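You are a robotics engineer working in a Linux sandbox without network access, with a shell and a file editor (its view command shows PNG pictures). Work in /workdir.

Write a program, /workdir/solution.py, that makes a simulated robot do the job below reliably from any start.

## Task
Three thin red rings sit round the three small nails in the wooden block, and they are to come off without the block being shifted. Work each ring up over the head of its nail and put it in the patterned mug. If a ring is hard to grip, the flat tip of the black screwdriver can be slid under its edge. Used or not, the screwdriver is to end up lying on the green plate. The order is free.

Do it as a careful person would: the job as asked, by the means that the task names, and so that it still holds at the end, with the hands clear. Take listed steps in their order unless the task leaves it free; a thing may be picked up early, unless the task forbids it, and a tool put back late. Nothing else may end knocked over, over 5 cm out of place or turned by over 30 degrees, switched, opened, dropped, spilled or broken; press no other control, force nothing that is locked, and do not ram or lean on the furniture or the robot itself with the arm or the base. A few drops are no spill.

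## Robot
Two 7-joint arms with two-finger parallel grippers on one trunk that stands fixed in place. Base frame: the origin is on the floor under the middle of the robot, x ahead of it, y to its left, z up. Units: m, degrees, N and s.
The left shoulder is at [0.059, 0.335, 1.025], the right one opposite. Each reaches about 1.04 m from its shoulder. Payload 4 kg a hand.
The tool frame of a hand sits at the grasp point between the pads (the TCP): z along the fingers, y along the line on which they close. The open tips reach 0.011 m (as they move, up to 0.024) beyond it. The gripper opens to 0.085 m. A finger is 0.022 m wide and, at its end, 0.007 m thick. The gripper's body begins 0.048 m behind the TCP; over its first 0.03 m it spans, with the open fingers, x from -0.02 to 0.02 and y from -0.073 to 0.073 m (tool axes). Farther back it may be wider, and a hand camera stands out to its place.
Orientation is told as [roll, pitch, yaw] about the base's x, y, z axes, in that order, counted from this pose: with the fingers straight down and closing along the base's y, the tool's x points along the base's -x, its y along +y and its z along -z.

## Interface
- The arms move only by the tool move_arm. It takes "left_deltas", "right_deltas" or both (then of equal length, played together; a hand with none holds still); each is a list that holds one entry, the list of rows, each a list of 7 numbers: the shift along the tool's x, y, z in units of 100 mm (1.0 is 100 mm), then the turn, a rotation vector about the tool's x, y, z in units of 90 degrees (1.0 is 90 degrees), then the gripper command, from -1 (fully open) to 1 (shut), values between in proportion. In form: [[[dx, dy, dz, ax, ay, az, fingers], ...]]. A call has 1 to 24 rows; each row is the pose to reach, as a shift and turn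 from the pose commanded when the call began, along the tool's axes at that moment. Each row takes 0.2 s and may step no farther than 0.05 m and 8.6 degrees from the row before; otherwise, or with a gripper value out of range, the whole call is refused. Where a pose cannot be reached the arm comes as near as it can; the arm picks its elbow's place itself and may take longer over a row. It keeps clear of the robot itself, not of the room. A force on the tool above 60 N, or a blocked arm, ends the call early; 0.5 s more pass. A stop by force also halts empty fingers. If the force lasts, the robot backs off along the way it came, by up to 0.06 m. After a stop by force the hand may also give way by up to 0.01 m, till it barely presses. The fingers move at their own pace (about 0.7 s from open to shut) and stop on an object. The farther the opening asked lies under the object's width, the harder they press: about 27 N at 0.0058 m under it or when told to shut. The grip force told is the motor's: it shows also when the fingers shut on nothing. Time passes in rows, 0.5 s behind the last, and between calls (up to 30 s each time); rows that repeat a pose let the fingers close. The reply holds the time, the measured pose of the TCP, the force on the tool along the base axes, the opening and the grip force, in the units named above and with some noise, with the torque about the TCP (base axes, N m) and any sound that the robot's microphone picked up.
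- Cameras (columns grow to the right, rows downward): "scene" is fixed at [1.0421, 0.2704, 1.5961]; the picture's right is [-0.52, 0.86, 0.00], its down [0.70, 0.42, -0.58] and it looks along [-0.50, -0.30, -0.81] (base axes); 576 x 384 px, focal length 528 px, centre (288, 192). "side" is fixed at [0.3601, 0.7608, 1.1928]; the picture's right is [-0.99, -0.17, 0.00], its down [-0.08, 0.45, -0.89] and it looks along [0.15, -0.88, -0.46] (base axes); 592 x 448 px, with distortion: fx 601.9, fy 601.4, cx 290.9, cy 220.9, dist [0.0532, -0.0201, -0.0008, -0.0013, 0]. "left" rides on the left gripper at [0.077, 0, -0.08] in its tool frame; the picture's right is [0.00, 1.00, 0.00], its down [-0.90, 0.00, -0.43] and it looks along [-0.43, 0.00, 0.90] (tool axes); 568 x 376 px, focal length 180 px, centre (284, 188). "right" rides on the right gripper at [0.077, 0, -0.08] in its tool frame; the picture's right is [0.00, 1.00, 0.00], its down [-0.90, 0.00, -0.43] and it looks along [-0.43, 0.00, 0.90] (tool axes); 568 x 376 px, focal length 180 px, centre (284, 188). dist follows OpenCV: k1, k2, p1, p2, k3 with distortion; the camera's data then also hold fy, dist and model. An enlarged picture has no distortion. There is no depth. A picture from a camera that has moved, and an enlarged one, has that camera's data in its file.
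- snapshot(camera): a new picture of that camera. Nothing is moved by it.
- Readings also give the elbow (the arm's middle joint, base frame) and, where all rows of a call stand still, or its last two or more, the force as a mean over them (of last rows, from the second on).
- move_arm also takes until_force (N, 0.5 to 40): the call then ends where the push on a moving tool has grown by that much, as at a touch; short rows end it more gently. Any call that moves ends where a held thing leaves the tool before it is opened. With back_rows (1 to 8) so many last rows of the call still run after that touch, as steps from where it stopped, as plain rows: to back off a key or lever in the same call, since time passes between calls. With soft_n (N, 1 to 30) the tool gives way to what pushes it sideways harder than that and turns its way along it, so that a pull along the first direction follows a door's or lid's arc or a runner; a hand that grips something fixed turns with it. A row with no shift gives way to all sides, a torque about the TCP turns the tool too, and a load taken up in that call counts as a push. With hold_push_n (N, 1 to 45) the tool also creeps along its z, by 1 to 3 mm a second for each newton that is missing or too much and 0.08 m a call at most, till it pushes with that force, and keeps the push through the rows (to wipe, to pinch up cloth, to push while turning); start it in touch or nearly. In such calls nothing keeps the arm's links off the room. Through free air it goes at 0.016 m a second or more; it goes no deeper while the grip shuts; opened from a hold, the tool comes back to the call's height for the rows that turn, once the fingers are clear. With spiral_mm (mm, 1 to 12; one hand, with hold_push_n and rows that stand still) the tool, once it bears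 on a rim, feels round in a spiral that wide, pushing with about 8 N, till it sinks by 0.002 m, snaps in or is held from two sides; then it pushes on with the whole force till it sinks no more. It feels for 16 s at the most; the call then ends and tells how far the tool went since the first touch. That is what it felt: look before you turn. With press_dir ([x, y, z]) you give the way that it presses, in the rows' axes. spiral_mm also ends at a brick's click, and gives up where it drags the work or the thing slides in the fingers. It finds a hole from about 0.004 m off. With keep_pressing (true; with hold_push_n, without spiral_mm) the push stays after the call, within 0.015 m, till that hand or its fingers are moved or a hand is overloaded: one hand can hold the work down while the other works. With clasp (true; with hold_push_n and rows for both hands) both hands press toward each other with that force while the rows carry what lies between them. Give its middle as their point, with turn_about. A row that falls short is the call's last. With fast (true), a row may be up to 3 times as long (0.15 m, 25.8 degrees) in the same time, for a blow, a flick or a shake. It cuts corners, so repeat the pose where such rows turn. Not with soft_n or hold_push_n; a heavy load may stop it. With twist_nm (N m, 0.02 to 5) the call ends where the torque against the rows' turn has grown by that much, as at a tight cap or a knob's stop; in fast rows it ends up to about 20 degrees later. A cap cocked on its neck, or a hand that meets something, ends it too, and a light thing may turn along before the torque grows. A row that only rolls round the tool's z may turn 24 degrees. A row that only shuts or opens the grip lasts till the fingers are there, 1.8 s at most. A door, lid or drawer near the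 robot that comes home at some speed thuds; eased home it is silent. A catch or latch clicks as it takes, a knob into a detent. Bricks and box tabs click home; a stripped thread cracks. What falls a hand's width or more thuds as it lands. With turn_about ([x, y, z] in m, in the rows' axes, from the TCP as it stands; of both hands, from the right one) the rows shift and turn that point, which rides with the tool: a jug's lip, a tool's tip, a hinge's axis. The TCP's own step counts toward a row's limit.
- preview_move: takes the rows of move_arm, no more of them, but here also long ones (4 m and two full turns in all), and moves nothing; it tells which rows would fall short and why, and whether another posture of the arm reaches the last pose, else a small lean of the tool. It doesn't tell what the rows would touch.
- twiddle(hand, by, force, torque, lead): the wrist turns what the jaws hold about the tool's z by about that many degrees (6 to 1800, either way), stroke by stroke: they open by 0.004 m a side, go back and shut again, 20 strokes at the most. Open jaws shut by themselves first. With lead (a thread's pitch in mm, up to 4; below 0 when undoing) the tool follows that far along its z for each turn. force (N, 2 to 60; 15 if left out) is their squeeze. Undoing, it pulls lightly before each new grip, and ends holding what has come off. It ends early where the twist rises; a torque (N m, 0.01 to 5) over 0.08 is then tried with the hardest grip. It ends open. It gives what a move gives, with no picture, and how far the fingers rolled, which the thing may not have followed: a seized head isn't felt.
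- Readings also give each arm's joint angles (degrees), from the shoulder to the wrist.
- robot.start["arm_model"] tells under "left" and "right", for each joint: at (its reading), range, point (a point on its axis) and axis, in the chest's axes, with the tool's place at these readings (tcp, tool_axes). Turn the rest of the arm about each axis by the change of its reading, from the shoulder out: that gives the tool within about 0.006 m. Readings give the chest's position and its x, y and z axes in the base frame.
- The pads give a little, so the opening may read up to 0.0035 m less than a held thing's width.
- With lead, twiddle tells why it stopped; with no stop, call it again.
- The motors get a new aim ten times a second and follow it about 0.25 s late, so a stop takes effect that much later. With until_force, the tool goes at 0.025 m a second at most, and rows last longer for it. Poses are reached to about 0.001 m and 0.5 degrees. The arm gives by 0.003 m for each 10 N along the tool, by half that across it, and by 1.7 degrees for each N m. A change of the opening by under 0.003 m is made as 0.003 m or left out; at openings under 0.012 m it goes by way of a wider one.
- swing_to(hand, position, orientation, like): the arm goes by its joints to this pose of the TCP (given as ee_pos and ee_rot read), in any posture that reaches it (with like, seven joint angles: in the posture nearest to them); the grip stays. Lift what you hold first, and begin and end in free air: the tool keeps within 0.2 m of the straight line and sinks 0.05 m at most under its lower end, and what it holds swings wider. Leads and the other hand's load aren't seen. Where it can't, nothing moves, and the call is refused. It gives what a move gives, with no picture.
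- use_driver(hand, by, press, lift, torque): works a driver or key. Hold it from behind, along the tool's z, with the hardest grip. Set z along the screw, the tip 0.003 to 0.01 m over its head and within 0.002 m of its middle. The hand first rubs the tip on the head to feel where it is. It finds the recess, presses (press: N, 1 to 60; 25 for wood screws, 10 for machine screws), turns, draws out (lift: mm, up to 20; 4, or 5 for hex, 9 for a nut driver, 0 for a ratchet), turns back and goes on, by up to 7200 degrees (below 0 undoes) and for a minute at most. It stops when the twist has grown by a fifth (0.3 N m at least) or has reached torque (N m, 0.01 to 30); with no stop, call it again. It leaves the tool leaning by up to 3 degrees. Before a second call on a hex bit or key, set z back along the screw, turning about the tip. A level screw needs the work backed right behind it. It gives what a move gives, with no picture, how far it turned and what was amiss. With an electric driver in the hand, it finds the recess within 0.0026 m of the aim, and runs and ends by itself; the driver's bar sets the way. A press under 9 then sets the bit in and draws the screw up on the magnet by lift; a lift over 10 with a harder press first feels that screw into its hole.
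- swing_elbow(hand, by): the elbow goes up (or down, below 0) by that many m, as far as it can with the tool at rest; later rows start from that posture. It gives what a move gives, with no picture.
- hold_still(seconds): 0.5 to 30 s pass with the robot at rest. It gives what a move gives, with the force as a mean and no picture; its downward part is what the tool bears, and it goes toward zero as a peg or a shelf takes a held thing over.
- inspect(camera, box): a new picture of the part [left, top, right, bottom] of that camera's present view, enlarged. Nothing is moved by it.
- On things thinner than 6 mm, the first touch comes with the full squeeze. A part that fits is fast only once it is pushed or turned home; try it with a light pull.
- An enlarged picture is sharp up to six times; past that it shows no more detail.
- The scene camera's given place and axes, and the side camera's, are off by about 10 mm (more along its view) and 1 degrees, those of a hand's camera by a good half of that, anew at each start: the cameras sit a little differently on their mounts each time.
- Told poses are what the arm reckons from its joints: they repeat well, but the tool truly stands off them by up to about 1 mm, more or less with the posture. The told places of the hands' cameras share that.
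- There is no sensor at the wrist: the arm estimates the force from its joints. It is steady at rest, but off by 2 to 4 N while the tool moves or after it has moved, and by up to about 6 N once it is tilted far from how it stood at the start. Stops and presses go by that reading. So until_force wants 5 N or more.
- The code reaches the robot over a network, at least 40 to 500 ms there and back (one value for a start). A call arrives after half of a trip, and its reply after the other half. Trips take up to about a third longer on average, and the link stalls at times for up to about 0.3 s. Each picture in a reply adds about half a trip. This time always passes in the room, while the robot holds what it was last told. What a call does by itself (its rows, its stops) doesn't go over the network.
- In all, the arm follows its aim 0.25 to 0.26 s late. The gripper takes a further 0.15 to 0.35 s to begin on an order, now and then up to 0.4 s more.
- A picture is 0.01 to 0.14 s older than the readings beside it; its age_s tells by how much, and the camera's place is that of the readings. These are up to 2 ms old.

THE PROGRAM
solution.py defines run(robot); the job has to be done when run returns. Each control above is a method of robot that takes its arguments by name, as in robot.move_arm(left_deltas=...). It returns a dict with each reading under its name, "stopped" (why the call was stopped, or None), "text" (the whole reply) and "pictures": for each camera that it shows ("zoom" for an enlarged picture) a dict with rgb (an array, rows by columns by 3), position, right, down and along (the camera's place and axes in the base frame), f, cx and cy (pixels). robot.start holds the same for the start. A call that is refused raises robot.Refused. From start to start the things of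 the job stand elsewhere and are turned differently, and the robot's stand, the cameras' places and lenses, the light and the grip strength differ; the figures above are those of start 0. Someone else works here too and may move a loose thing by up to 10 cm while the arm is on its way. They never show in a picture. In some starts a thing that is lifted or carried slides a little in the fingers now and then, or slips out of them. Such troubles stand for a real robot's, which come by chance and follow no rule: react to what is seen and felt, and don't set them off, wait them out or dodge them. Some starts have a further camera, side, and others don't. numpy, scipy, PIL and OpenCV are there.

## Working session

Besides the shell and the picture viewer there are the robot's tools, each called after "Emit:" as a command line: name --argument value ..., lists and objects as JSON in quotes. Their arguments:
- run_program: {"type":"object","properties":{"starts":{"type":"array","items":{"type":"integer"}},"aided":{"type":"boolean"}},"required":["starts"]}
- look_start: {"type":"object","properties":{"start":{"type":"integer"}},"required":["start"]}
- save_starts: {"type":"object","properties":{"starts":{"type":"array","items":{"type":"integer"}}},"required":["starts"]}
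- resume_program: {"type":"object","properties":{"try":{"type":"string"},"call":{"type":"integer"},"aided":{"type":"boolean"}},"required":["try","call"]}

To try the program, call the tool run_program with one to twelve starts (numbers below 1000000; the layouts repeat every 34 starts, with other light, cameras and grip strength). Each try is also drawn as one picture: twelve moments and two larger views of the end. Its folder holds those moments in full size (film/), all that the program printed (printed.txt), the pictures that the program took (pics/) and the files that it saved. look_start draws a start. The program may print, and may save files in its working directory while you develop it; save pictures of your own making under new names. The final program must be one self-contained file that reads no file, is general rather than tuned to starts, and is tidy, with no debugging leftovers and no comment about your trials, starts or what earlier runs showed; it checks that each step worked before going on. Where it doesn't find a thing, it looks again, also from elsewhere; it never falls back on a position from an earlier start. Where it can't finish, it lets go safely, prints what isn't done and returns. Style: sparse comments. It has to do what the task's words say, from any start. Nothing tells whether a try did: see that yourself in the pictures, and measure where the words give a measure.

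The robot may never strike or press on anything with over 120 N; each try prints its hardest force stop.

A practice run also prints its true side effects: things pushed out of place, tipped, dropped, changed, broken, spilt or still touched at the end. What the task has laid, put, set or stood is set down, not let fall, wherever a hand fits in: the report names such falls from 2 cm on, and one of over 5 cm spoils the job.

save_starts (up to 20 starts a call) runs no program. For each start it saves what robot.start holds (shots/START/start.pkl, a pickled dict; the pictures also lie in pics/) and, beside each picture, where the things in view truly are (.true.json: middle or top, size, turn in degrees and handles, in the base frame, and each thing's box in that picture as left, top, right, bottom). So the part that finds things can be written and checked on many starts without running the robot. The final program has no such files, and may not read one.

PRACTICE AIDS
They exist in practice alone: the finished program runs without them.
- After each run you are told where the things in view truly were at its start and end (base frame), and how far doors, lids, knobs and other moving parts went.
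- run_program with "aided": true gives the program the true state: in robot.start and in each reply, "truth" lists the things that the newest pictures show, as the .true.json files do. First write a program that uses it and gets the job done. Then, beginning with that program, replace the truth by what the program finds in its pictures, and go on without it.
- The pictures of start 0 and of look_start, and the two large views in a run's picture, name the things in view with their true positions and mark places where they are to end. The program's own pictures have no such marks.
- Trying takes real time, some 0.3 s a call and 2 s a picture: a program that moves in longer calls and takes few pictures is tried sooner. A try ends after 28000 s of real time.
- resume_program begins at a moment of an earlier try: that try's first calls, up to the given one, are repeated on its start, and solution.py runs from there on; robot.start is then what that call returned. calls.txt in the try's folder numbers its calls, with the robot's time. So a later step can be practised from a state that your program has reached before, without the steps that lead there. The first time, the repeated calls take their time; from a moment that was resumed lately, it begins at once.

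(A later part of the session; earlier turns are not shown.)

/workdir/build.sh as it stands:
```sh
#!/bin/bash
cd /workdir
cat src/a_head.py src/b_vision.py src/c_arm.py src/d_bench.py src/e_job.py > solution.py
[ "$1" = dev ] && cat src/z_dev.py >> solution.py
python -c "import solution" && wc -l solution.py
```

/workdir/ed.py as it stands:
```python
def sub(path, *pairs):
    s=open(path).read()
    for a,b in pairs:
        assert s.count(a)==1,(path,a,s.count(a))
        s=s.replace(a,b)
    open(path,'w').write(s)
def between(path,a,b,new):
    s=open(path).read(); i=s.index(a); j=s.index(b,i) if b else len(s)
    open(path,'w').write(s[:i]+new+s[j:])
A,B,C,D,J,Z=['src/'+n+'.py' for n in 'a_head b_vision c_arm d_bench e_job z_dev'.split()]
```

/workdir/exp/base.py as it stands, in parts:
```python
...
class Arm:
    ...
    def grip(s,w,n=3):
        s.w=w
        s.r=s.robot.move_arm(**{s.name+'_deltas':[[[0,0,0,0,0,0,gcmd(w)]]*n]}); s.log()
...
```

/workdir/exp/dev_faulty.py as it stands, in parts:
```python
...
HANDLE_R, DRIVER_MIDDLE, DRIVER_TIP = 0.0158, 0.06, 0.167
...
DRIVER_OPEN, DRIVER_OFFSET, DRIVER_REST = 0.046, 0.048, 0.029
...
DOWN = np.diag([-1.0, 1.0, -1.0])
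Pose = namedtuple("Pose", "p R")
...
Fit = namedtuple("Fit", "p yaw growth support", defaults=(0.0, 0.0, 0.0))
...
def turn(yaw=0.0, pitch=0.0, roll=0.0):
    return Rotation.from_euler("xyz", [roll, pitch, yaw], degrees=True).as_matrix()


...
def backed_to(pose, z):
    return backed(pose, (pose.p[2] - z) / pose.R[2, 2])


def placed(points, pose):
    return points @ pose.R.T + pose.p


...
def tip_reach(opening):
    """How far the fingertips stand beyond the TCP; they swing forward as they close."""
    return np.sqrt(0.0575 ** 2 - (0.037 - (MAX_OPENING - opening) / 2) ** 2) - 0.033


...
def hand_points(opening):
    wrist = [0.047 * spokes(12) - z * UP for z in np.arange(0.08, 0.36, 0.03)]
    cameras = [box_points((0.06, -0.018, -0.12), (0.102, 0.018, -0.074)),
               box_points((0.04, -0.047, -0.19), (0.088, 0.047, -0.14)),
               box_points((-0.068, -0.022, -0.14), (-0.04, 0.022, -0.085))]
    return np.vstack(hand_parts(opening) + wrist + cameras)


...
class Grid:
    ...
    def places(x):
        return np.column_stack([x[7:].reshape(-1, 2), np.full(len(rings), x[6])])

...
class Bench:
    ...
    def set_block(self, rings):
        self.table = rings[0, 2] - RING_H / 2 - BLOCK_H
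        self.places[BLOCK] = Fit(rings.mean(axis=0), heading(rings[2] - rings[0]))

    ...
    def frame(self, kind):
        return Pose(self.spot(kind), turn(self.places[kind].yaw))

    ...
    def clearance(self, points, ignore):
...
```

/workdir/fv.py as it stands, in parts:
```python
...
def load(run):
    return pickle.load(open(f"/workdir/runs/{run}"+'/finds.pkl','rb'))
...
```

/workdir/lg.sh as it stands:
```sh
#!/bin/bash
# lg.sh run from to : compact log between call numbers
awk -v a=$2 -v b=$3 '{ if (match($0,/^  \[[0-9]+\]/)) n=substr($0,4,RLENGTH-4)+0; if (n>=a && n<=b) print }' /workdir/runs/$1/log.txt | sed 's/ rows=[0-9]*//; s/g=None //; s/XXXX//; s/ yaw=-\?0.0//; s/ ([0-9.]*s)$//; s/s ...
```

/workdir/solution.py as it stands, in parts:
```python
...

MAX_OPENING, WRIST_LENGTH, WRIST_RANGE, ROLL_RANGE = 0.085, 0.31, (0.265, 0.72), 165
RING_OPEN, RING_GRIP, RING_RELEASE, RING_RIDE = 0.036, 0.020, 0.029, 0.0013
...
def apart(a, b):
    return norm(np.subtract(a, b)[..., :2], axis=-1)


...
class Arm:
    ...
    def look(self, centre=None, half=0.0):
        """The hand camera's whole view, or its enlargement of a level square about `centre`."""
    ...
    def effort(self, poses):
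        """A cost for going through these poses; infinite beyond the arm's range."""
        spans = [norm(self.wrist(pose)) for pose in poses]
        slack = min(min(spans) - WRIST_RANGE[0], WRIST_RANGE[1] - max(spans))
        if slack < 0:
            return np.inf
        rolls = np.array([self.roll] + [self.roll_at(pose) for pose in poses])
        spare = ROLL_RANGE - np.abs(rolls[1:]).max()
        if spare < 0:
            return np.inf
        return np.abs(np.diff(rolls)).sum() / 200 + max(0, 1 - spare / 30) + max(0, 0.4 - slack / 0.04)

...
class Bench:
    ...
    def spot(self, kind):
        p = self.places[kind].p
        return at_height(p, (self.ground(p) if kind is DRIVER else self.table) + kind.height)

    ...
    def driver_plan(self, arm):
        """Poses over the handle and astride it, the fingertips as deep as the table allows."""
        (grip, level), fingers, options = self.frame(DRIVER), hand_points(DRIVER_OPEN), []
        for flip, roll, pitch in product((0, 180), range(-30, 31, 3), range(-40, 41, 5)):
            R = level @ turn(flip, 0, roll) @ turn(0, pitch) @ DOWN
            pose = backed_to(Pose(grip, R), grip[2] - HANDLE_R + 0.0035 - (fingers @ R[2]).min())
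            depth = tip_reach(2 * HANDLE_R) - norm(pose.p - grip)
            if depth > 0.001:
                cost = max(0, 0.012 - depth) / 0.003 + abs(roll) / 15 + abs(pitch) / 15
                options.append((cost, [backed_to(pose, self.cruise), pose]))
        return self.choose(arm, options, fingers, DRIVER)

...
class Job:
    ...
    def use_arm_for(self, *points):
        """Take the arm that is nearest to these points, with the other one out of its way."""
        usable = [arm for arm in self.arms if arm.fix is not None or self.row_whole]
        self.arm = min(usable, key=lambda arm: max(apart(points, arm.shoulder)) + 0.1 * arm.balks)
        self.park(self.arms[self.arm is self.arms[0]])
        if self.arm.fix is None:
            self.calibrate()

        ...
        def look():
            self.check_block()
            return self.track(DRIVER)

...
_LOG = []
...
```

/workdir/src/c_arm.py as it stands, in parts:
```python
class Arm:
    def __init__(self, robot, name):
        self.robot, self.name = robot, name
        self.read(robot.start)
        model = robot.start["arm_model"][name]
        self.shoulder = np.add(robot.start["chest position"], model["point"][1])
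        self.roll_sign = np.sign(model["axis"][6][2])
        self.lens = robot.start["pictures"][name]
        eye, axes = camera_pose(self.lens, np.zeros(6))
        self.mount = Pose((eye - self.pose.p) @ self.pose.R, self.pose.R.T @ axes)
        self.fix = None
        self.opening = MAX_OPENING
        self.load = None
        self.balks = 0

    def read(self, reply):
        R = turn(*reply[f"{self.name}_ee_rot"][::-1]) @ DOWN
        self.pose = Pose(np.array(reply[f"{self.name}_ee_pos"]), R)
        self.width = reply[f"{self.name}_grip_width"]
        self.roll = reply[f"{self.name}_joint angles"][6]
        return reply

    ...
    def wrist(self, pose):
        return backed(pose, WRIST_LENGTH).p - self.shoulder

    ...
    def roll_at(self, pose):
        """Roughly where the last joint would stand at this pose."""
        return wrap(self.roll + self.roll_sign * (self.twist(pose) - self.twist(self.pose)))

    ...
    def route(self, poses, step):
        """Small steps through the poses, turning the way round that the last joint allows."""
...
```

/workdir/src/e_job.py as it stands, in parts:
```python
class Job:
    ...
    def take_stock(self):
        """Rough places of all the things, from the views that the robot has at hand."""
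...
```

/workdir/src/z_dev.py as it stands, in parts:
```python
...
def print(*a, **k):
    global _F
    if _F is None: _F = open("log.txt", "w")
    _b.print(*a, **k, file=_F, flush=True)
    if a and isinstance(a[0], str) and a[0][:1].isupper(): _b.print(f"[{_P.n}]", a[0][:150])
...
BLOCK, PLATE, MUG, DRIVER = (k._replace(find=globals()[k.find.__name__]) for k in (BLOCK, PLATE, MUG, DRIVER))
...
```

View /workdir/runs/020_start62/film.png

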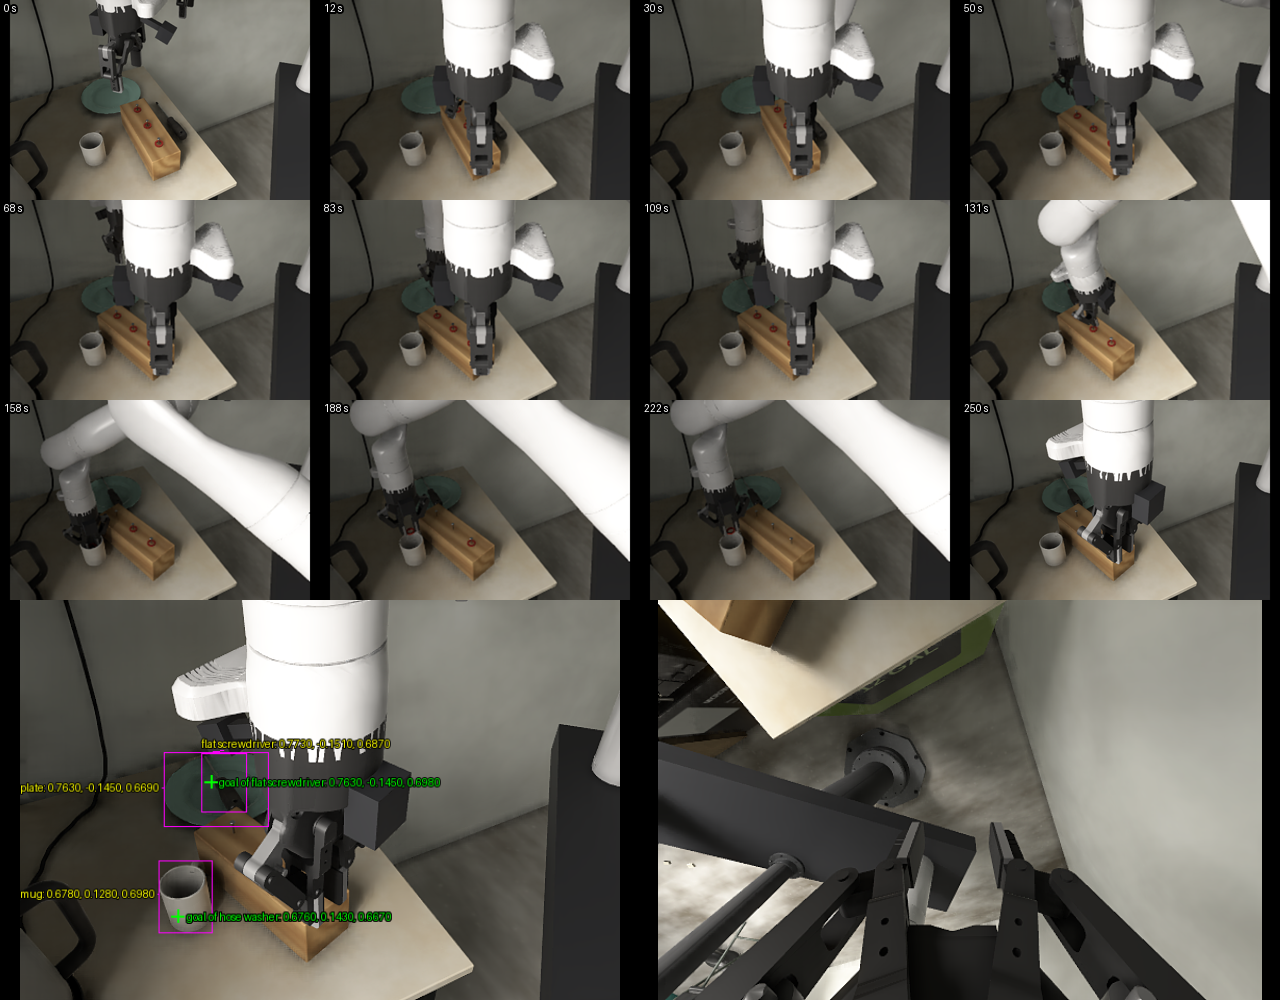

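```bash
cd /workdir && ./lg.sh 020_start62 0 23 230; cat fv.py; ls runs/020_start62/pics | head -40
```

```text
  rest_plan: [0.3891 0.3353 1.0482] stance [20.  0.  0.]
  [5] t=6.4 l p=[0.3887, 0.335, 1.048] r=[-0.4, -0.3, 19.9] F=[1.7, -1.6, -0.5] w=0.0851 f=0.0 j7=157.0
calibrate []
  vantage: [0.5781 0.0429 0.9332] stance [0. 0. 0.]
  [7] t=9.1 r p=[0.5788, 0.0422, 0.9329] r=[-0.2, 0.0, 0.1] F=[0.8, 0.5, -0.2] w=0.0851 f=0.1 j7=129.6
  vantage: [0.5537 0.0564 0.8482] stance [-0. 16. -8.]
  [10] t=11.0 r p=[0.5542, 0.0572, 0.8495] r=[-8.0, -16.1, 0.8] F=[0.5, 0.4, -0.1] w=0.0851 f=0.0 j7=107.6
  vantage: [ 0.5295 -0.0133  0.8482] stance [-60.  16.   8.]
  [13] t=14.1 r p=[0.5282, -0.0126, 0.8484] r=[17.7, -0.9, -59.9] F=[1.3, 0.4, 0.7] w=0.0851 f=0.0 j7=57.2
  vantage: [ 0.5041 -0.0201  0.8482] stance [-140.    0.   16.]
  [16] t=17.8 r p=[0.5044, -0.0207, 0.8474] r=[-12.1, 10.3, -141.4] F=[1.0, -0.3, -1.3] w=0.0851 f=0.0 j7=12.9
  mount 12 [  2.8   3.  -10.8] [ 0.19 -0.3  -0.26] rings [[0.593, -0.0133, 0.7495], [0.5359, 0.0428, 0.7495], [0.479, 0.099, 0.7495]] miss 0.17
  mount 12 [  2.9   3.  -10.8] [ 0.19 -0.3  -0.26] rings [[0.593, -0.0133, 0.7495], [0.5359, 0.0427, 0.7495], [0.479, 0.099, 0.7495]] miss 0.18
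locate ['screwdriver']
  vantage: [ 0.4266 -0.074   0.9287] stance [-140.    0.    0.]
  [19] t=20.4 r p=[0.4268, -0.0741, 0.9296] r=[-0.4, 0.1, -140.0] F=[0.4, 0.9, -1.3] w=0.0851 f=0.0 j7=0.1
  [20] find_driver s=0.02 -> [ 0.4651 -0.0411  0.6745] yaw=-44.5 gr=0.0 sup=0.72 ERR [-1.5  1.5]
  [21] find_plate s=0.02 -> [ 0.7608 -0.137   0.6807] gr=-0.5 sup=0.47 ERR [-3.2  4. ]
  [22] find_plate s=0.13 -> [ 0.7602 -0.1375  0.6807] gr=-0.8 sup=0.47 ERR [-3.8  3.5]
pick_driver []
  [23] find_mug s=0.02 -> None
import sys,pickle,glob
exec(open('/workdir/src/a_head.py').read()+open('/workdir/src/b_vision.py').read())
KEY={"find_ring":"hose washer","find_cocked_ring":"hose washer","find_mug":"mug","find_plate":"plate","find_driver":"flat screwdriver","find_block":"blocking with nails"}
def load(run):
    return pickle.load(open(f"/workdir/runs/{run}"+'/finds.pkl','rb'))
def view_of(e):
    v=View(e['picture']); v.eye,v.axes,v.hidden=e['eye'],e['axes'],e['hidden']; return v
def true_of(e,near=None):
    key=KEY.get(e['name'])
    if not e['truth'] or not key: return None
    c=[(np.array(t['centre'])+{"mug":-0.016,"flat screwdriver":-0.06}.get(key,0)*turn(t.get('yaw') or 0)[:,0],t.get('yaw')) for t in e['truth'] if t['name']==key]
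    return min(c,key=lambda p:apart(p[0],e['near'] if near is None else near)) if c else None
OUT={"find_ring":circle(RING_R),"find_cocked_ring":Outline(RING_R*spokes(32)*[1,0.3,0]+UP*RING_R,0,0),"find_mug":circle(MUG_BORE),"find_plate":circle(PLATE_R,60),"find_driver":Outline(np.array([(x,s*np.interp(x,*HANDLE_PROFILE,right=0.003),0) for x in np.linspace(-0.047,0.165,30) for s in (-1,1)]),0,0),"find_block":block_outline(),"find_nail_head":circle(HEAD_R,12)}
def draw(e,out,label=''):
    v=view_of(e); im=np.ascontiguousarray(e['picture']['rgb'][:,:,::-1])
    im=np.clip(255*(im/255.)**0.75,0,255).astype(np.uint8)
    cs=cv2.findContours(v.hidden,cv2.RETR_LIST,cv2.CHAIN_APPROX_SIMPLE)[0]; cv2.drawContours(im,cs,-1,(255,128,0),1)
    if out is not None:
        p,yaw=(np.array(out),0) if e['name']=='find_nail_head' else (out[0],out[1] or 0)
        for u in v.project(OUT[e['name']].points@turn(yaw).T+p): cv2.circle(im,tuple(int(round(a)) for a in u),1,(0,255,0),-1)
    cv2.drawMarker(im,tuple(int(a) for a in np.clip(v.project(e['near']),-1e4,1e4)),(0,255,255),cv2.MARKER_CROSS,8)
    s=min(480/im.shape[1],380/im.shape[0],1); im=cv2.resize(im,None,fx=s,fy=s,interpolation=cv2.INTER_AREA)
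    c=np.zeros((380,480,3),np.uint8); c[:im.shape[0],:im.shape[1]]=im[:380,:480]
    cv2.putText(c,f"{label} {e['n']} {e['name'][5:]} {e['search']}",(3,14),0,0.5,(0,255,255),1); return c
def sheet(ims,name='/workdir/v/fv.png',n=4):
    n=min(n,len(ims))
    while len(ims)%n: ims.append(ims[0]*0)
    cv2.imwrite(name,np.vstack([np.hstack(ims[i:i+n]) for i in range(0,len(ims),n)]))
if __name__=='__main__':
    ims=[]
    for a in sys.argv[1:]:
        if not a.isdigit(): L=load(a); run=a; continue
        ims+=[draw(e,e['out'],run) for e in L if e['n']==int(a)][:2]
    sheet(ims)
000_left.json
000_left.png
000_right.json
000_right.png
000_scene.json
000_scene.png
000_side.json
000_side.png
001_left.json
001_left.png
002_right.json
002_right.png
003_scene.json
003_scene.png
009_zoom.json
009_zoom.png
012_zoom.json
012_zoom.png
016_zoom.json
016_zoom.png
020_zoom.json
020_zoom.png
023_zoom.json
023_zoom.png
024_zoom.json
024_zoom.png
025_zoom.json
025_zoom.png
026_zoom.json
026_zoom.png
027_zoom.json
027_zoom.png
032_zoom.json
032_zoom.png
033_zoom.json
033_zoom.png
034_zoom.json
034_zoom.png
035_zoom.json
035_zoom.png
```

```bash
cd /workdir && cat > t19.py <<'EOF'
import pickle,sys
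exec(''.join(open(f'src/{n}.py').read() for n in 'a_head b_vision c_arm d_bench e_job'.split()))
class R:
    Refused=RuntimeError
    def __init__(s,n): s.start=pickle.load(open(f'shots/{n}/start.pkl','rb'))
    def preview_move(s,**k): return {"text":"every row is in reach"}
    def snapshot(s,camera): return {"pictures":s.start["pictures"]}
if __name__=="__main__":
  for n in sys.argv[1:]:
    job=Job(R(n)); job.take_stock(); b=job.bench
    print(n,{k.name:np.round(v.p,3) for k,v in b.places.items()}, b.table, [a.shoulder for a in job.arms])
    arm=job.arms[1]
    b.set_block(np.array([[0.359, -0.2703, 0.7495], [0.359, -0.3504, 0.7495], [0.3591, -0.4304, 0.7495]]))
    b.places[DRIVER]=Fit(np.array([0.2523,-0.3085,0.6745]),-102.5)
    (grip, level), fingers = b.frame(DRIVER), hand_points(DRIVER_OPEN)
    rows=[]
    for flip, roll, pitch in product((0, 180), range(-30, 31, 3), range(-50, 51, 5)):
        R_ = level @ turn(flip, 0, roll) @ turn(0, pitch) @ DOWN
        pose = backed_to(Pose(grip, R_), grip[2] - HANDLE_R + 0.0035 - (fingers @ R_[2]).min())
        depth = tip_reach(2 * HANDLE_R) - norm(pose.p - grip)
        hov=backed_to(pose,b.cruise)
        gap=b.clearance(placed(fingers,pose),DRIVER)
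        if depth>0.001 and gap>0.002: rows.append((round(norm(arm.wrist(hov)),3),round(norm(arm.wrist(pose)),3),flip,roll,pitch,round(depth,4),round(gap,4),round(arm.roll_at(pose)), np.round(arm.wrist(hov),3)))
    for r in sorted(rows,key=lambda r:-r[0])[:12]: print(r)
EOF
python t19.py 106 4 38 72 140; grep -h "driver_plan" runs/*start4/log.txt runs/*start38/log.txt | tail
```

```text
106 {'block': array([ 0.356, -0.351,  0.762]), 'plate': array([ 0.384, -0.659,  0.693]), 'mug': array([ 0.704, -0.483,  0.752]), 'screwdriver': array([ 0.364, -0.267,  0.687])} 0.6707611764736955 [array([0.0632, 0.3341, 1.0248]), array([ 0.0593, -0.3354,  1.0248])]
(np.float64(0.403), np.float64(0.301), 0, -3, 50, np.float64(0.0054), np.float64(0.0048), 148, array([ 0.12 , -0.385, -0.   ]))
(np.float64(0.394), np.float64(0.293), 0, 0, 50, np.float64(0.0078), np.float64(0.0081), 150, array([ 0.103, -0.381,  0.   ]))
(np.float64(0.387), np.float64(0.287), 0, 3, 50, np.float64(0.0054), np.float64(0.013), 154, array([ 0.085, -0.377, -0.   ]))
(np.float64(0.38), np.float64(0.282), 0, 6, 50, np.float64(0.003), np.float64(0.0178), 157, array([ 0.067, -0.374, -0.001]))
(np.float64(0.364), np.float64(0.281), 0, -3, 45, np.float64(0.006), np.float64(0.0041), 144, array([ 0.132, -0.339,  0.02 ]))
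(np.float64(0.364), np.float64(0.281), 180, 3, -45, np.float64(0.006), np.float64(0.0041), -36, array([ 0.132, -0.339,  0.02 ]))
(np.float64(0.354), np.float64(0.272), 0, 0, 45, np.float64(0.0082), np.float64(0.0075), 147, array([ 0.113, -0.335,  0.02 ]))
(np.float64(0.354), np.float64(0.272), 180, 0, -45, np.float64(0.0082), np.float64(0.0075), -33, array([ 0.113, -0.335,  0.02 ]))
(np.float64(0.344), np.float64(0.265), 0, 3, 45, np.float64(0.006), np.float64(0.0123), 151, array([ 0.094, -0.331,  0.02 ]))
(np.float64(0.344), np.float64(0.265), 180, -3, -45, np.float64(0.006), np.float64(0.0123), -29, array([ 0.094, -0.331,  0.02 ]))
(np.float64(0.336), np.float64(0.258), 0, 6, 45, np.float64(0.0038), np.float64(0.017), 154, array([ 0.075, -0.327,  0.019]))
(np.float64(0.336), np.float64(0.258), 180, -6, -45, np.float64(0.0038), np.float64(0.017), -26, array([ 0.075, -0.327,  0.019]))
4 {'block': array([ 0.357, -0.352,  0.755]), 'plate': array([ 0.381, -0.664,  0.686]), 'mug': array([ 0.709, -0.48 ,  0.745]), 'screwdriver': array([ 0.257, -0.308,  0.68 ])} 0.6642560754199306 [array([0.0639, 0.3337, 1.0248]), array([ 0.0587, -0.3352,  1.0248])]
(np.float64(0.404), np.float64(0.301), 0, -3, 50, np.float64(0.0054), np.float64(0.0048), 140, array([ 0.121, -0.385, -0.   ]))
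(np.float64(0.395), np.float64(0.294), 0, 0, 50, np.float64(0.0078), np.float64(0.0081), 143, array([ 0.103, -0.381,  0.   ]))
(np.float64(0.387), np.float64(0.288), 0, 3, 50, np.float64(0.0054), np.float64(0.013), 147, array([ 0.085, -0.377, -0.   ]))
(np.float64(0.38), np.float64(0.282), 0, 6, 50, np.float64(0.003), np.float64(0.0178), 150, array([ 0.067, -0.374, -0.001]))
(np.float64(0.365), np.float64(0.281), 0, -3, 45, np.float64(0.006), np.float64(0.0041), 137, array([ 0.132, -0.339,  0.02 ]))
(np.float64(0.365), np.float64(0.281), 180, 3, -45, np.float64(0.006), np.float64(0.0041), -43, array([ 0.132, -0.339,  0.02 ]))
(np.float64(0.354), np.float64(0.273), 0, 0, 45, np.float64(0.0082), np.float64(0.0075), 140, array([ 0.113, -0.335,  0.02 ]))
(np.float64(0.354), np.float64(0.273), 180, 0, -45, np.float64(0.0082), np.float64(0.0075), -40, array([ 0.113, -0.335,  0.02 ]))
(np.float64(0.345), np.float64(0.265), 0, 3, 45, np.float64(0.006), np.float64(0.0123), 143, array([ 0.094, -0.331,  0.02 ]))
(np.float64(0.345), np.float64(0.265), 180, -3, -45, np.float64(0.006), np.float64(0.0123), -37, array([ 0.094, -0.331,  0.02 ]))
(np.float64(0.336), np.float64(0.258), 0, 6, 45, np.float64(0.0038), np.float64(0.017), 147, array([ 0.075, -0.327,  0.019]))
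(np.float64(0.336), np.float64(0.258), 180, -6, -45, np.float64(0.0038), np.float64(0.017), -33, array([ 0.075, -0.327,  0.019]))
38 {'block': array([ 0.353, -0.346,  0.747]), 'plate': array([ 0.353, -0.662,  0.678]), 'mug': array([ 0.677, -0.47 ,  0.737]), 'screwdriver': array([ 0.261, -0.314,  0.672])} 0.6558142737398098 [array([0.0641, 0.3332, 1.025 ]), array([ 0.0574, -0.3349,  1.025 ])]
(np.float64(0.405), np.float64(0.302), 0, -3, 50, np.float64(0.0054), np.float64(0.0048), 140, array([ 0.122, -0.386, -0.   ]))
(np.float64(0.395), np.float64(0.295), 0, 0, 50, np.float64(0.0078), np.float64(0.0081), 142, array([ 0.105, -0.381,  0.   ]))
(np.float64(0.387), np.float64(0.289), 0, 3, 50, np.float64(0.0054), np.float64(0.013), 146, array([ 0.087, -0.378, -0.   ]))
(np.float64(0.381), np.float64(0.283), 0, 6, 50, np.float64(0.003), np.float64(0.0178), 149, array([ 0.068, -0.374, -0.001]))
(np.float64(0.365), np.float64(0.282), 0, -3, 45, np.float64(0.006), np.float64(0.0041), 136, array([ 0.134, -0.34 ,  0.02 ]))
(np.float64(0.365), np.float64(0.282), 180, 3, -45, np.float64(0.006), np.float64(0.0041), -44, array([ 0.134, -0.34 ,  0.02 ]))
(np.float64(0.355), np.float64(0.274), 0, 0, 45, np.float64(0.0082), np.float64(0.0075), 139, array([ 0.115, -0.335,  0.02 ]))
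(np.float64(0.355), np.float64(0.274), 180, 0, -45, np.float64(0.0082), np.float64(0.0075), -41, array([ 0.115, -0.335,  0.02 ]))
(np.float64(0.345), np.float64(0.266), 0, 3, 45, np.float64(0.006), np.float64(0.0123), 143, array([ 0.096, -0.331,  0.02 ]))
(np.float64(0.345), np.float64(0.266), 180, -3, -45, np.float64(0.006), np.float64(0.0123), -37, array([ 0.096, -0.331,  0.02 ]))
(np.float64(0.337), np.float64(0.259), 0, 6, 45, np.float64(0.0038), np.float64(0.017), 146, array([ 0.077, -0.328,  0.019]))
(np.float64(0.337), np.float64(0.259), 180, -6, -45, np.float64(0.0038), np.float64(0.017), -34, array([ 0.077, -0.328,  0.019]))
72 {'block': array([ 0.356, -0.347,  0.749]), 'plate': array([ 0.36 , -0.679,  0.68 ]), 'mug': array([ 0.696, -0.491,  0.739]), 'screwdriver': array([ 0.252, -0.311,  0.674])} 0.6579629976940026 [array([0.0639, 0.3336, 1.0248]), array([ 0.0585, -0.3351,  1.0248])]
(np.float64(0.404), np.float64(0.302), 0, -3, 50, np.float64(0.0054), np.float64(0.0048), 144, array([ 0.121, -0.385, -0.   ]))
(np.float64(0.395), np.float64(0.294), 0, 0, 50, np.float64(0.0078), np.float64(0.0081), 147, array([ 0.103, -0.381,  0.   ]))
(np.float64(0.387), np.float64(0.288), 0, 3, 50, np.float64(0.0054), np.float64(0.013), 150, array([ 0.085, -0.377, -0.   ]))
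(np.float64(0.38), np.float64(0.282), 0, 6, 50, np.float64(0.003), np.float64(0.0178), 154, array([ 0.067, -0.374, -0.001]))
(np.float64(0.365), np.float64(0.281), 0, -3, 45, np.float64(0.006), np.float64(0.0041), 141, array([ 0.133, -0.339,  0.02 ]))
(np.float64(0.365), np.float64(0.281), 180, 3, -45, np.float64(0.006), np.float64(0.0041), -39, array([ 0.133, -0.339,  0.02 ]))
(np.float64(0.354), np.float64(0.273), 0, 0, 45, np.float64(0.0082), np.float64(0.0075), 144, array([ 0.114, -0.335,  0.02 ]))
(np.float64(0.354), np.float64(0.273), 180, 0, -45, np.float64(0.0082), np.float64(0.0075), -36, array([ 0.114, -0.335,  0.02 ]))
(np.float64(0.345), np.float64(0.265), 0, 3, 45, np.float64(0.006), np.float64(0.0123), 147, array([ 0.095, -0.331,  0.02 ]))
(np.float64(0.345), np.float64(0.265), 180, -3, -45, np.float64(0.006), np.float64(0.0123), -33, array([ 0.095, -0.331,  0.02 ]))
(np.float64(0.337), np.float64(0.258), 0, 6, 45, np.float64(0.0038), np.float64(0.017), 151, array([ 0.076, -0.327,  0.019]))
(np.float64(0.337), np.float64(0.258), 180, -6, -45, np.float64(0.0038), np.float64(0.017), -29, array([ 0.076, -0.327,  0.019]))
140 {'block': array([ 0.356, -0.345,  0.762]), 'plate': array([ 0.364, -0.657,  0.694]), 'mug': array([ 0.692, -0.481,  0.753]), 'screwdriver': array([ 0.252, -0.301,  0.687])} 0.6715602307910643 [array([0.0632, 0.3344, 1.0246]), array([ 0.0597, -0.3353,  1.0246])]
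(np.float64(0.403), np.float64(0.301), 0, -3, 50, np.float64(0.0054), np.float64(0.0048), 143, array([ 0.12 , -0.385,  0.   ]))
(np.float64(0.394), np.float64(0.293), 0, 0, 50, np.float64(0.0078), np.float64(0.0081), 146, array([ 0.102, -0.381,  0.   ]))
(np.float64(0.387), np.float64(0.287), 0, 3, 50, np.float64(0.0054), np.float64(0.013), 150, array([ 0.084, -0.377,  0.   ]))
(np.float64(0.38), np.float64(0.281), 0, 6, 50, np.float64(0.003), np.float64(0.0178), 153, array([ 0.066, -0.374, -0.001]))
(np.float64(0.364), np.float64(0.281), 0, -3, 45, np.float64(0.006), np.float64(0.0041), 140, array([ 0.131, -0.339,  0.02 ]))
(np.float64(0.364), np.float64(0.281), 180, 3, -45, np.float64(0.006), np.float64(0.0041), -40, array([ 0.131, -0.339,  0.02 ]))
(np.float64(0.354), np.float64(0.272), 0, 0, 45, np.float64(0.0082), np.float64(0.0075), 143, array([ 0.112, -0.335,  0.02 ]))
(np.float64(0.354), np.float64(0.272), 180, 0, -45, np.float64(0.0082), np.float64(0.0075), -37, array([ 0.112, -0.335,  0.02 ]))
(np.float64(0.344), np.float64(0.264), 0, 3, 45, np.float64(0.006), np.float64(0.0123), 146, array([ 0.093, -0.331,  0.02 ]))
(np.float64(0.344), np.float64(0.264), 180, -3, -45, np.float64(0.006), np.float64(0.0123), -34, array([ 0.093, -0.331,  0.02 ]))
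(np.float64(0.336), np.float64(0.257), 0, 6, 45, np.float64(0.0038), np.float64(0.017), 150, array([ 0.074, -0.327,  0.019]))
(np.float64(0.336), np.float64(0.257), 180, -6, -45, np.float64(0.0038), np.float64(0.017), -30, array([ 0.074, -0.327,  0.019]))
  driver_plan: [ 0.2511 -0.3242  0.6788] stance [-103.    5.   40.] (0.3s)
  driver_plan: [ 0.2556 -0.3165  0.6788] stance [-103.    5.   40.] (0.3s)
  driver_plan: [ 0.2552 -0.3196  0.6788] stance [-103.    6.   40.] (0.2s)
  driver_plan: [ 0.2499 -0.3251  0.6788] stance [-102.    5.   40.] (0.3s)
  driver_plan: [ 0.2504 -0.3258  0.6788] stance [-102.    5.   40.] (0.3s)
  driver_plan: [ 0.2519 -0.3268  0.6788] stance [-102.    5.   40.] (0.3s)
  driver_plan: [ 0.255  -0.3157  0.6788] stance [-103.    6.   40.] (0.2s)
  driver_plan: [ 0.2519 -0.3201  0.6865] stance [-103.    6.   40.] (0.3s)
  driver_plan: [ 0.2519 -0.3201  0.6865] stance [-103.    6.   40.] (0.2s)
```

View /workdir/runs/020_start106/film.png

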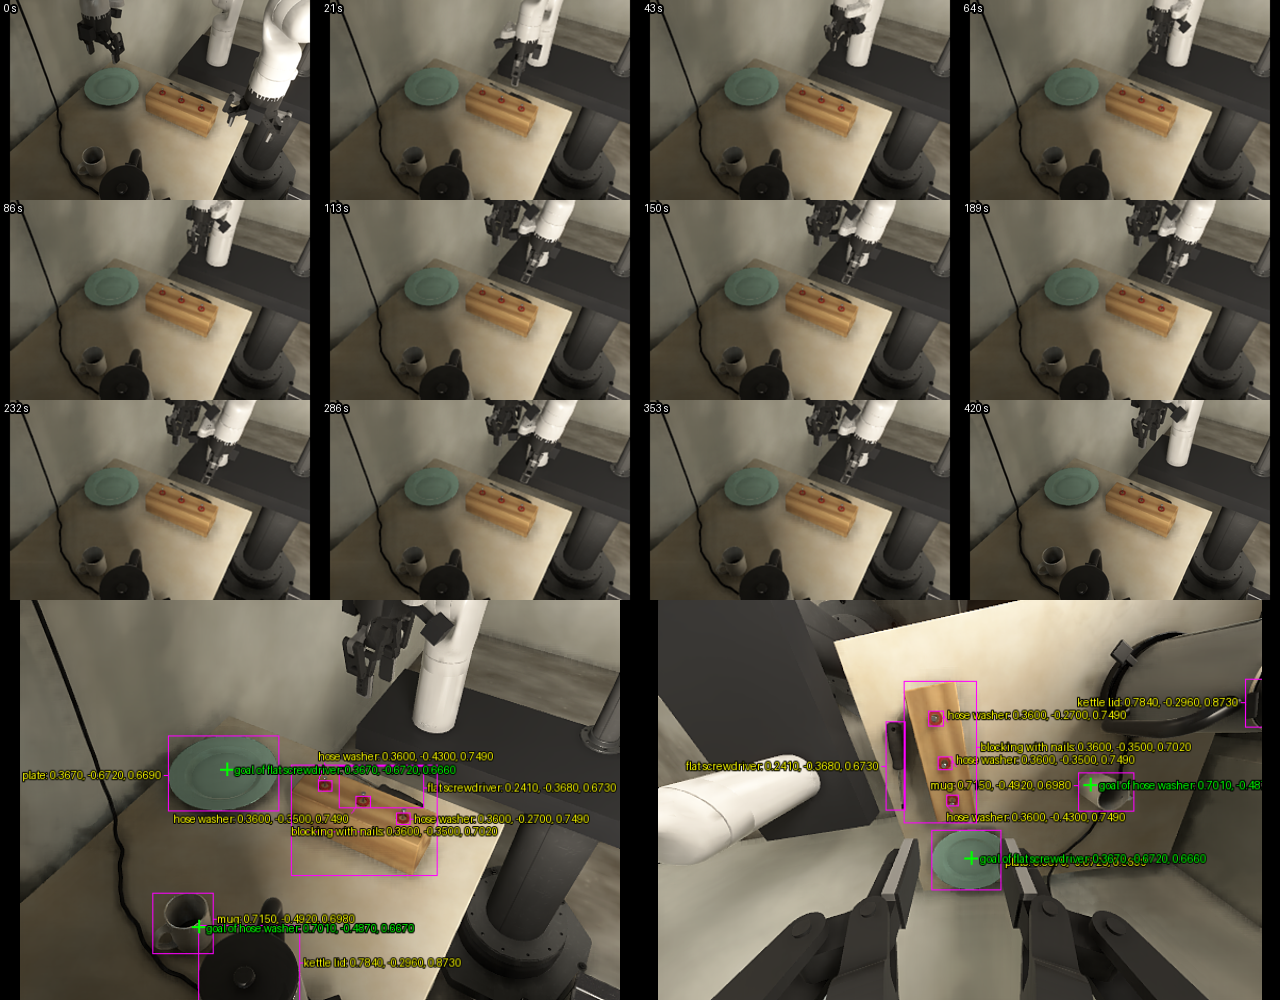

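```bash
cd /workdir && cat src/a_head.py src/b_vision.py src/c_arm.py src/d_bench.py > solution.py && cat >> solution.py <<'EOF'

def run(robot):
    import pickle
    st = robot.start
    print(st.keys())
    arm = Arm.__new__(Arm); arm.robot, arm.name = robot, "right"; arm.read(st)
    arm.shoulder = np.array([0.0593, -0.3354, 1.0248]); arm.roll_sign = ROLLSIGN; arm.opening = DRIVER_OPEN
    print(arm.pose.p, st["right_joint angles"])
    fingers = hand_points(DRIVER_OPEN)
    grip, level = np.array([0.2523,-0.3085,0.6745]), turn(-102.5)
    for flip, pitches in ((0, (10, 20, 25, 30, 35, 40, 45, 50, -30, -40, -50, -55)), (180, (30, 40, 50, -30, -40))):
      for pitch in pitches:
        R = level @ turn(flip) @ turn(0, pitch) @ DOWN
        pose = backed_to(Pose(grip, R), grip[2] - HANDLE_R + 0.0035 - (fingers @ R[2]).min())
        way = [backed_to(pose, 0.826), pose]
        steps = arm.route(way, 0.03)
        reply = robot.preview_move(**arm.rows(steps[::-(len(steps) // 24 + 1)][::-1]))
        print(flip, pitch, np.round([norm(arm.wrist(p)) for p in way], 3), round(arm.roll_at(pose)), reply["text"][:230])
EOF
python - <<'EOF'
import pickle
s=pickle.load(open('/workdir/shots/106/start.pkl','rb'))
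m=s['arm_model']['right']
print(m['range'], m['axis'][6], m['at'])
import numpy as np
t=open('/workdir/solution.py').read().replace('ROLLSIGN',str(np.sign(m['axis'][6][2])))
open('/workdir/solution.py','w').write(t)
EOF
```

```text
[[-175.0, 175.0], [-126.0, 126.0], [-175.0, 175.0], [2.0, 145.0], [-175.0, 175.0], [-117.0, 117.0], [-175.0, 175.0]] [-0.0002, 0.0, 1.0] [-6.24, 31.45, 33.83, 81.25, -17.73, 72.63, -138.59]
```

Emit:
resume_program --try "020_start106" --call 28

```text
start 106: the program ran to its end; ended at 47 s after 17 calls; force stops 0; side effects: none; picture: runs/021_start106/film.png
truly, at the start (base frame, m): hose washer middle [0.36, -0.27, 0.749], turned 180.0 degrees; mug middle [0.715, -0.492, 0.698], turned -20.0 degrees; hose washer middle [0.36, -0.35, 0.749], turned 180.0 degrees; hose washer middle [0.36, -0.43, 0.749], turned -135.0 degrees; flat screwdriver middle [0.241, -0.368, 0.673], turned -102.0 degrees; plate middle [0.367, -0.672, 0.669], turned -84.0 degrees; kettle cord middle [0.638, -0.689, 0.787]; third nail middle [0.36, -0.43, 0.761], slid to 0.0 (shut 0.0, open 0.022); kettle plug middle [0.56, -0.801, 1.16], turned 180.0 degrees; first nail middle [0.36, -0.27, 0.761], slid to 0.0 (shut 0.0, open 0.022); kettle lid middle [0.784, -0.296, 0.873], turned to -0.0 degrees (shut 0.0, open 82.0); kettle switch middle [0.702, -0.222, 0.696], turned to 0.0 degrees (shut 0.0, open 14.0); second nail middle [0.36, -0.35, 0.761], slid to 0.0 (shut 0.0, open 0.022); plywood board middle [0.58, -0.45, 0.649], turned 180.0 degrees; blocking with nails middle [0.36, -0.35, 0.702], turned 180.0 degrees; kettle middle [0.757, -0.305, 0.772], turned -160.0 degrees
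truly, at the end (base frame, m): hose washer middle [0.36, -0.27, 0.749], turned 180.0 degrees; mug middle [0.715, -0.492, 0.698], turned -20.0 degrees; hose washer middle [0.36, -0.35, 0.749], turned 180.0 degrees; hose washer middle [0.36, -0.43, 0.749], turned -135.0 degrees; flat screwdriver middle [0.241, -0.368, 0.673], turned -102.0 degrees; plate middle [0.367, -0.672, 0.669], turned -84.0 degrees; second nail middle [0.36, -0.35, 0.761], slid to 0.0 (shut 0.0, open 0.022); third nail middle [0.36, -0.43, 0.761], slid to 0.0 (shut 0.0, open 0.022); first nail middle [0.36, -0.27, 0.761], slid to 0.0 (shut 0.0, open 0.022); blocking with nails middle [0.36, -0.35, 0.702], turned 180.0 degrees; takeout box middle [0.62, 0.31, 0.76], turned -90.0 degrees
truly, parts that move: third nail slides from 0 (shut) to 22 (open) mm: 0 at the start, 0 to 0 on the way, 0 at the end; first nail slides from 0 (shut) to 22 (open) mm: 0 at the start, 0 to 0 on the way, 0 at the end; kettle lid turns from 0 (shut) to 82 (open) degrees: -0 at the start, -0 to -0 on the way, -0 at the end; kettle switch turns from 0 (shut) to 14 (open) degrees: 0 at the start, 0 to 0 on the way, 0 at the end; second nail slides from 0 (shut) to 22 (open) mm: 0 at the start, 0 to 0 on the way, 0 at the end
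dict_keys(['stopped', 'text', 'time', 'left_ee_pos', 'left_ee_rot', 'left_wrist_force', 'left_torque', 'left_grip_width', 'left_finger_force', 'left_joint angles', 'left_elbow', 'right_ee_pos', 'right_ee_rot', 'right_wrist_force', 'right_torque', 'right_grip_width', 'right_finger_force', 'right_joint angles', 'right_elbow', "right joints allow a turn about the tool's z of", 'chest position', 'chest axes', 'pictures', 'arm_model'])
[ 0.2346 -0.354   0.9283] [-17.7, -8.7, -7.9, 138.8, -1.6, 49.8, 71.1]
0 10 [0.212 0.186] 91 right hand would fall short: row 3, 4, 5, 6, 7, 8, 9 (row 3: joint 4 at its end (1 is at the shoulder); short by 0.023 m and 4.0 degrees; no clear posture reaches the last pose from here; it does with the tool turned by [3.0, 14.0
0 20 [0.225 0.193] 108 right hand would fall short: row 4, 5, 6, 7, 8, 9 (row 4: joint 4 at its end (1 is at the shoulder); short by 0.027 m and 7.0 degrees; no clear posture reaches the last pose from here; it does with the tool turned by [3.0, 14.0, 5
0 25 [0.241 0.203] 115 right hand would fall short: row 6, 7, 8, 9, 10, 11 (row 6: joint 4 at its end (1 is at the shoulder); short by 0.014 m and 0.0 degrees; no clear posture reaches the last pose from here; it does with the tool turned by [3.0, 13.0,
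0 30 [0.262 0.217] 122 right hand would fall short: row 8, 9, 10, 11 (row 8: joint 4 at its end (1 is at the shoulder); short by 0.025 m and 0.0 degrees; no clear posture reaches the last pose from here; it does with the tool turned by [3.0, 13.0, 7.0] 
0 35 [0.288 0.233] 128 every row is in reach
0 40 [0.319 0.252] 132 every row is in reach
0 45 [0.354 0.272] 136 every row is in reach
0 50 [0.395 0.294] 140 every row is in reach
0 -30 [0.367 0.302] 43 every row is in reach
0 -40 [0.436 0.347] 38 every row is in reach
0 -50 [0.519 0.398] 34 every row is in reach
0 -55 [0.569 0.431] 31 every row is in reach
180 30 [0.367 0.302] -137 every row is in reach
180 40 [0.436 0.347] -142 every row is in reach
180 50 [0.519 0.392] -145 every row is in reach
180 -30 [0.262 0.217] -58 right hand would fall short: row 14, 15 (row 14: joint 4 at its end (1 is at the shoulder); short by 0.052 m and 0.0 degrees; no clear posture reaches the last pose from here; it does with the tool turned by [-8.0, 11.0, 5.0] degr
180 -40 [0.319 0.252] -48 every row is in reach
```

```bash
cd /workdir && python - <<'EOF'
from ed import *
sub(A, ("(0.265, 0.72)", "(0.24, 0.72)"))
sub(C, ("max(0, 0.4 - slack / 0.04)", "max(0, 1 - slack / 0.04)"))
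sub(D, ("range(-40, 41, 5)", "range(-50, 51, 5)"))
sub(J, ("max(apart(points, arm.shoulder)) + 0.1 * arm.balks", "max(apart(points, arm.shoulder)) + min(0.1 * arm.balks, 0.25)"))
EOF
./build.sh dev
cat >> solution.py <<'EOF'

def _stop_after_grip(self):
    arm = self.arm
    raise SystemExit
_sf = Arm.set_fingers
class _Done(Exception): pass
def _sf2(self, opening):
    _sf(self, opening)
    if opening == 0.0:
        v = self.look()
        b = _J[0].bench
        _LOG.append(dict(n=_P.n, name="grip", picture=v.picture, eye=v.eye, axes=v.axes, hidden=v.hidden, near=b.spot(DRIVER), yaw=b.places[DRIVER].yaw, search=0, truth=_P.truth, out=None, width=self.width, pose=tuple(self.pose)))
        raise _Done
Arm.set_fingers = _sf2
_J = []
_ji = Job.__init__
def _ji2(self, robot): _ji(self, robot); _J.append(self)
Job.__init__ = _ji2
_run2 = run
def run(robot):
    try: _run2(robot)
    except _Done: pass
    _pickle.dump([e for e in _LOG if e["name"] == "grip"], open("grip.pkl", "wb"))
EOF
cp solution.py exp/gripdata.py
```

```text
1233 solution.py
```

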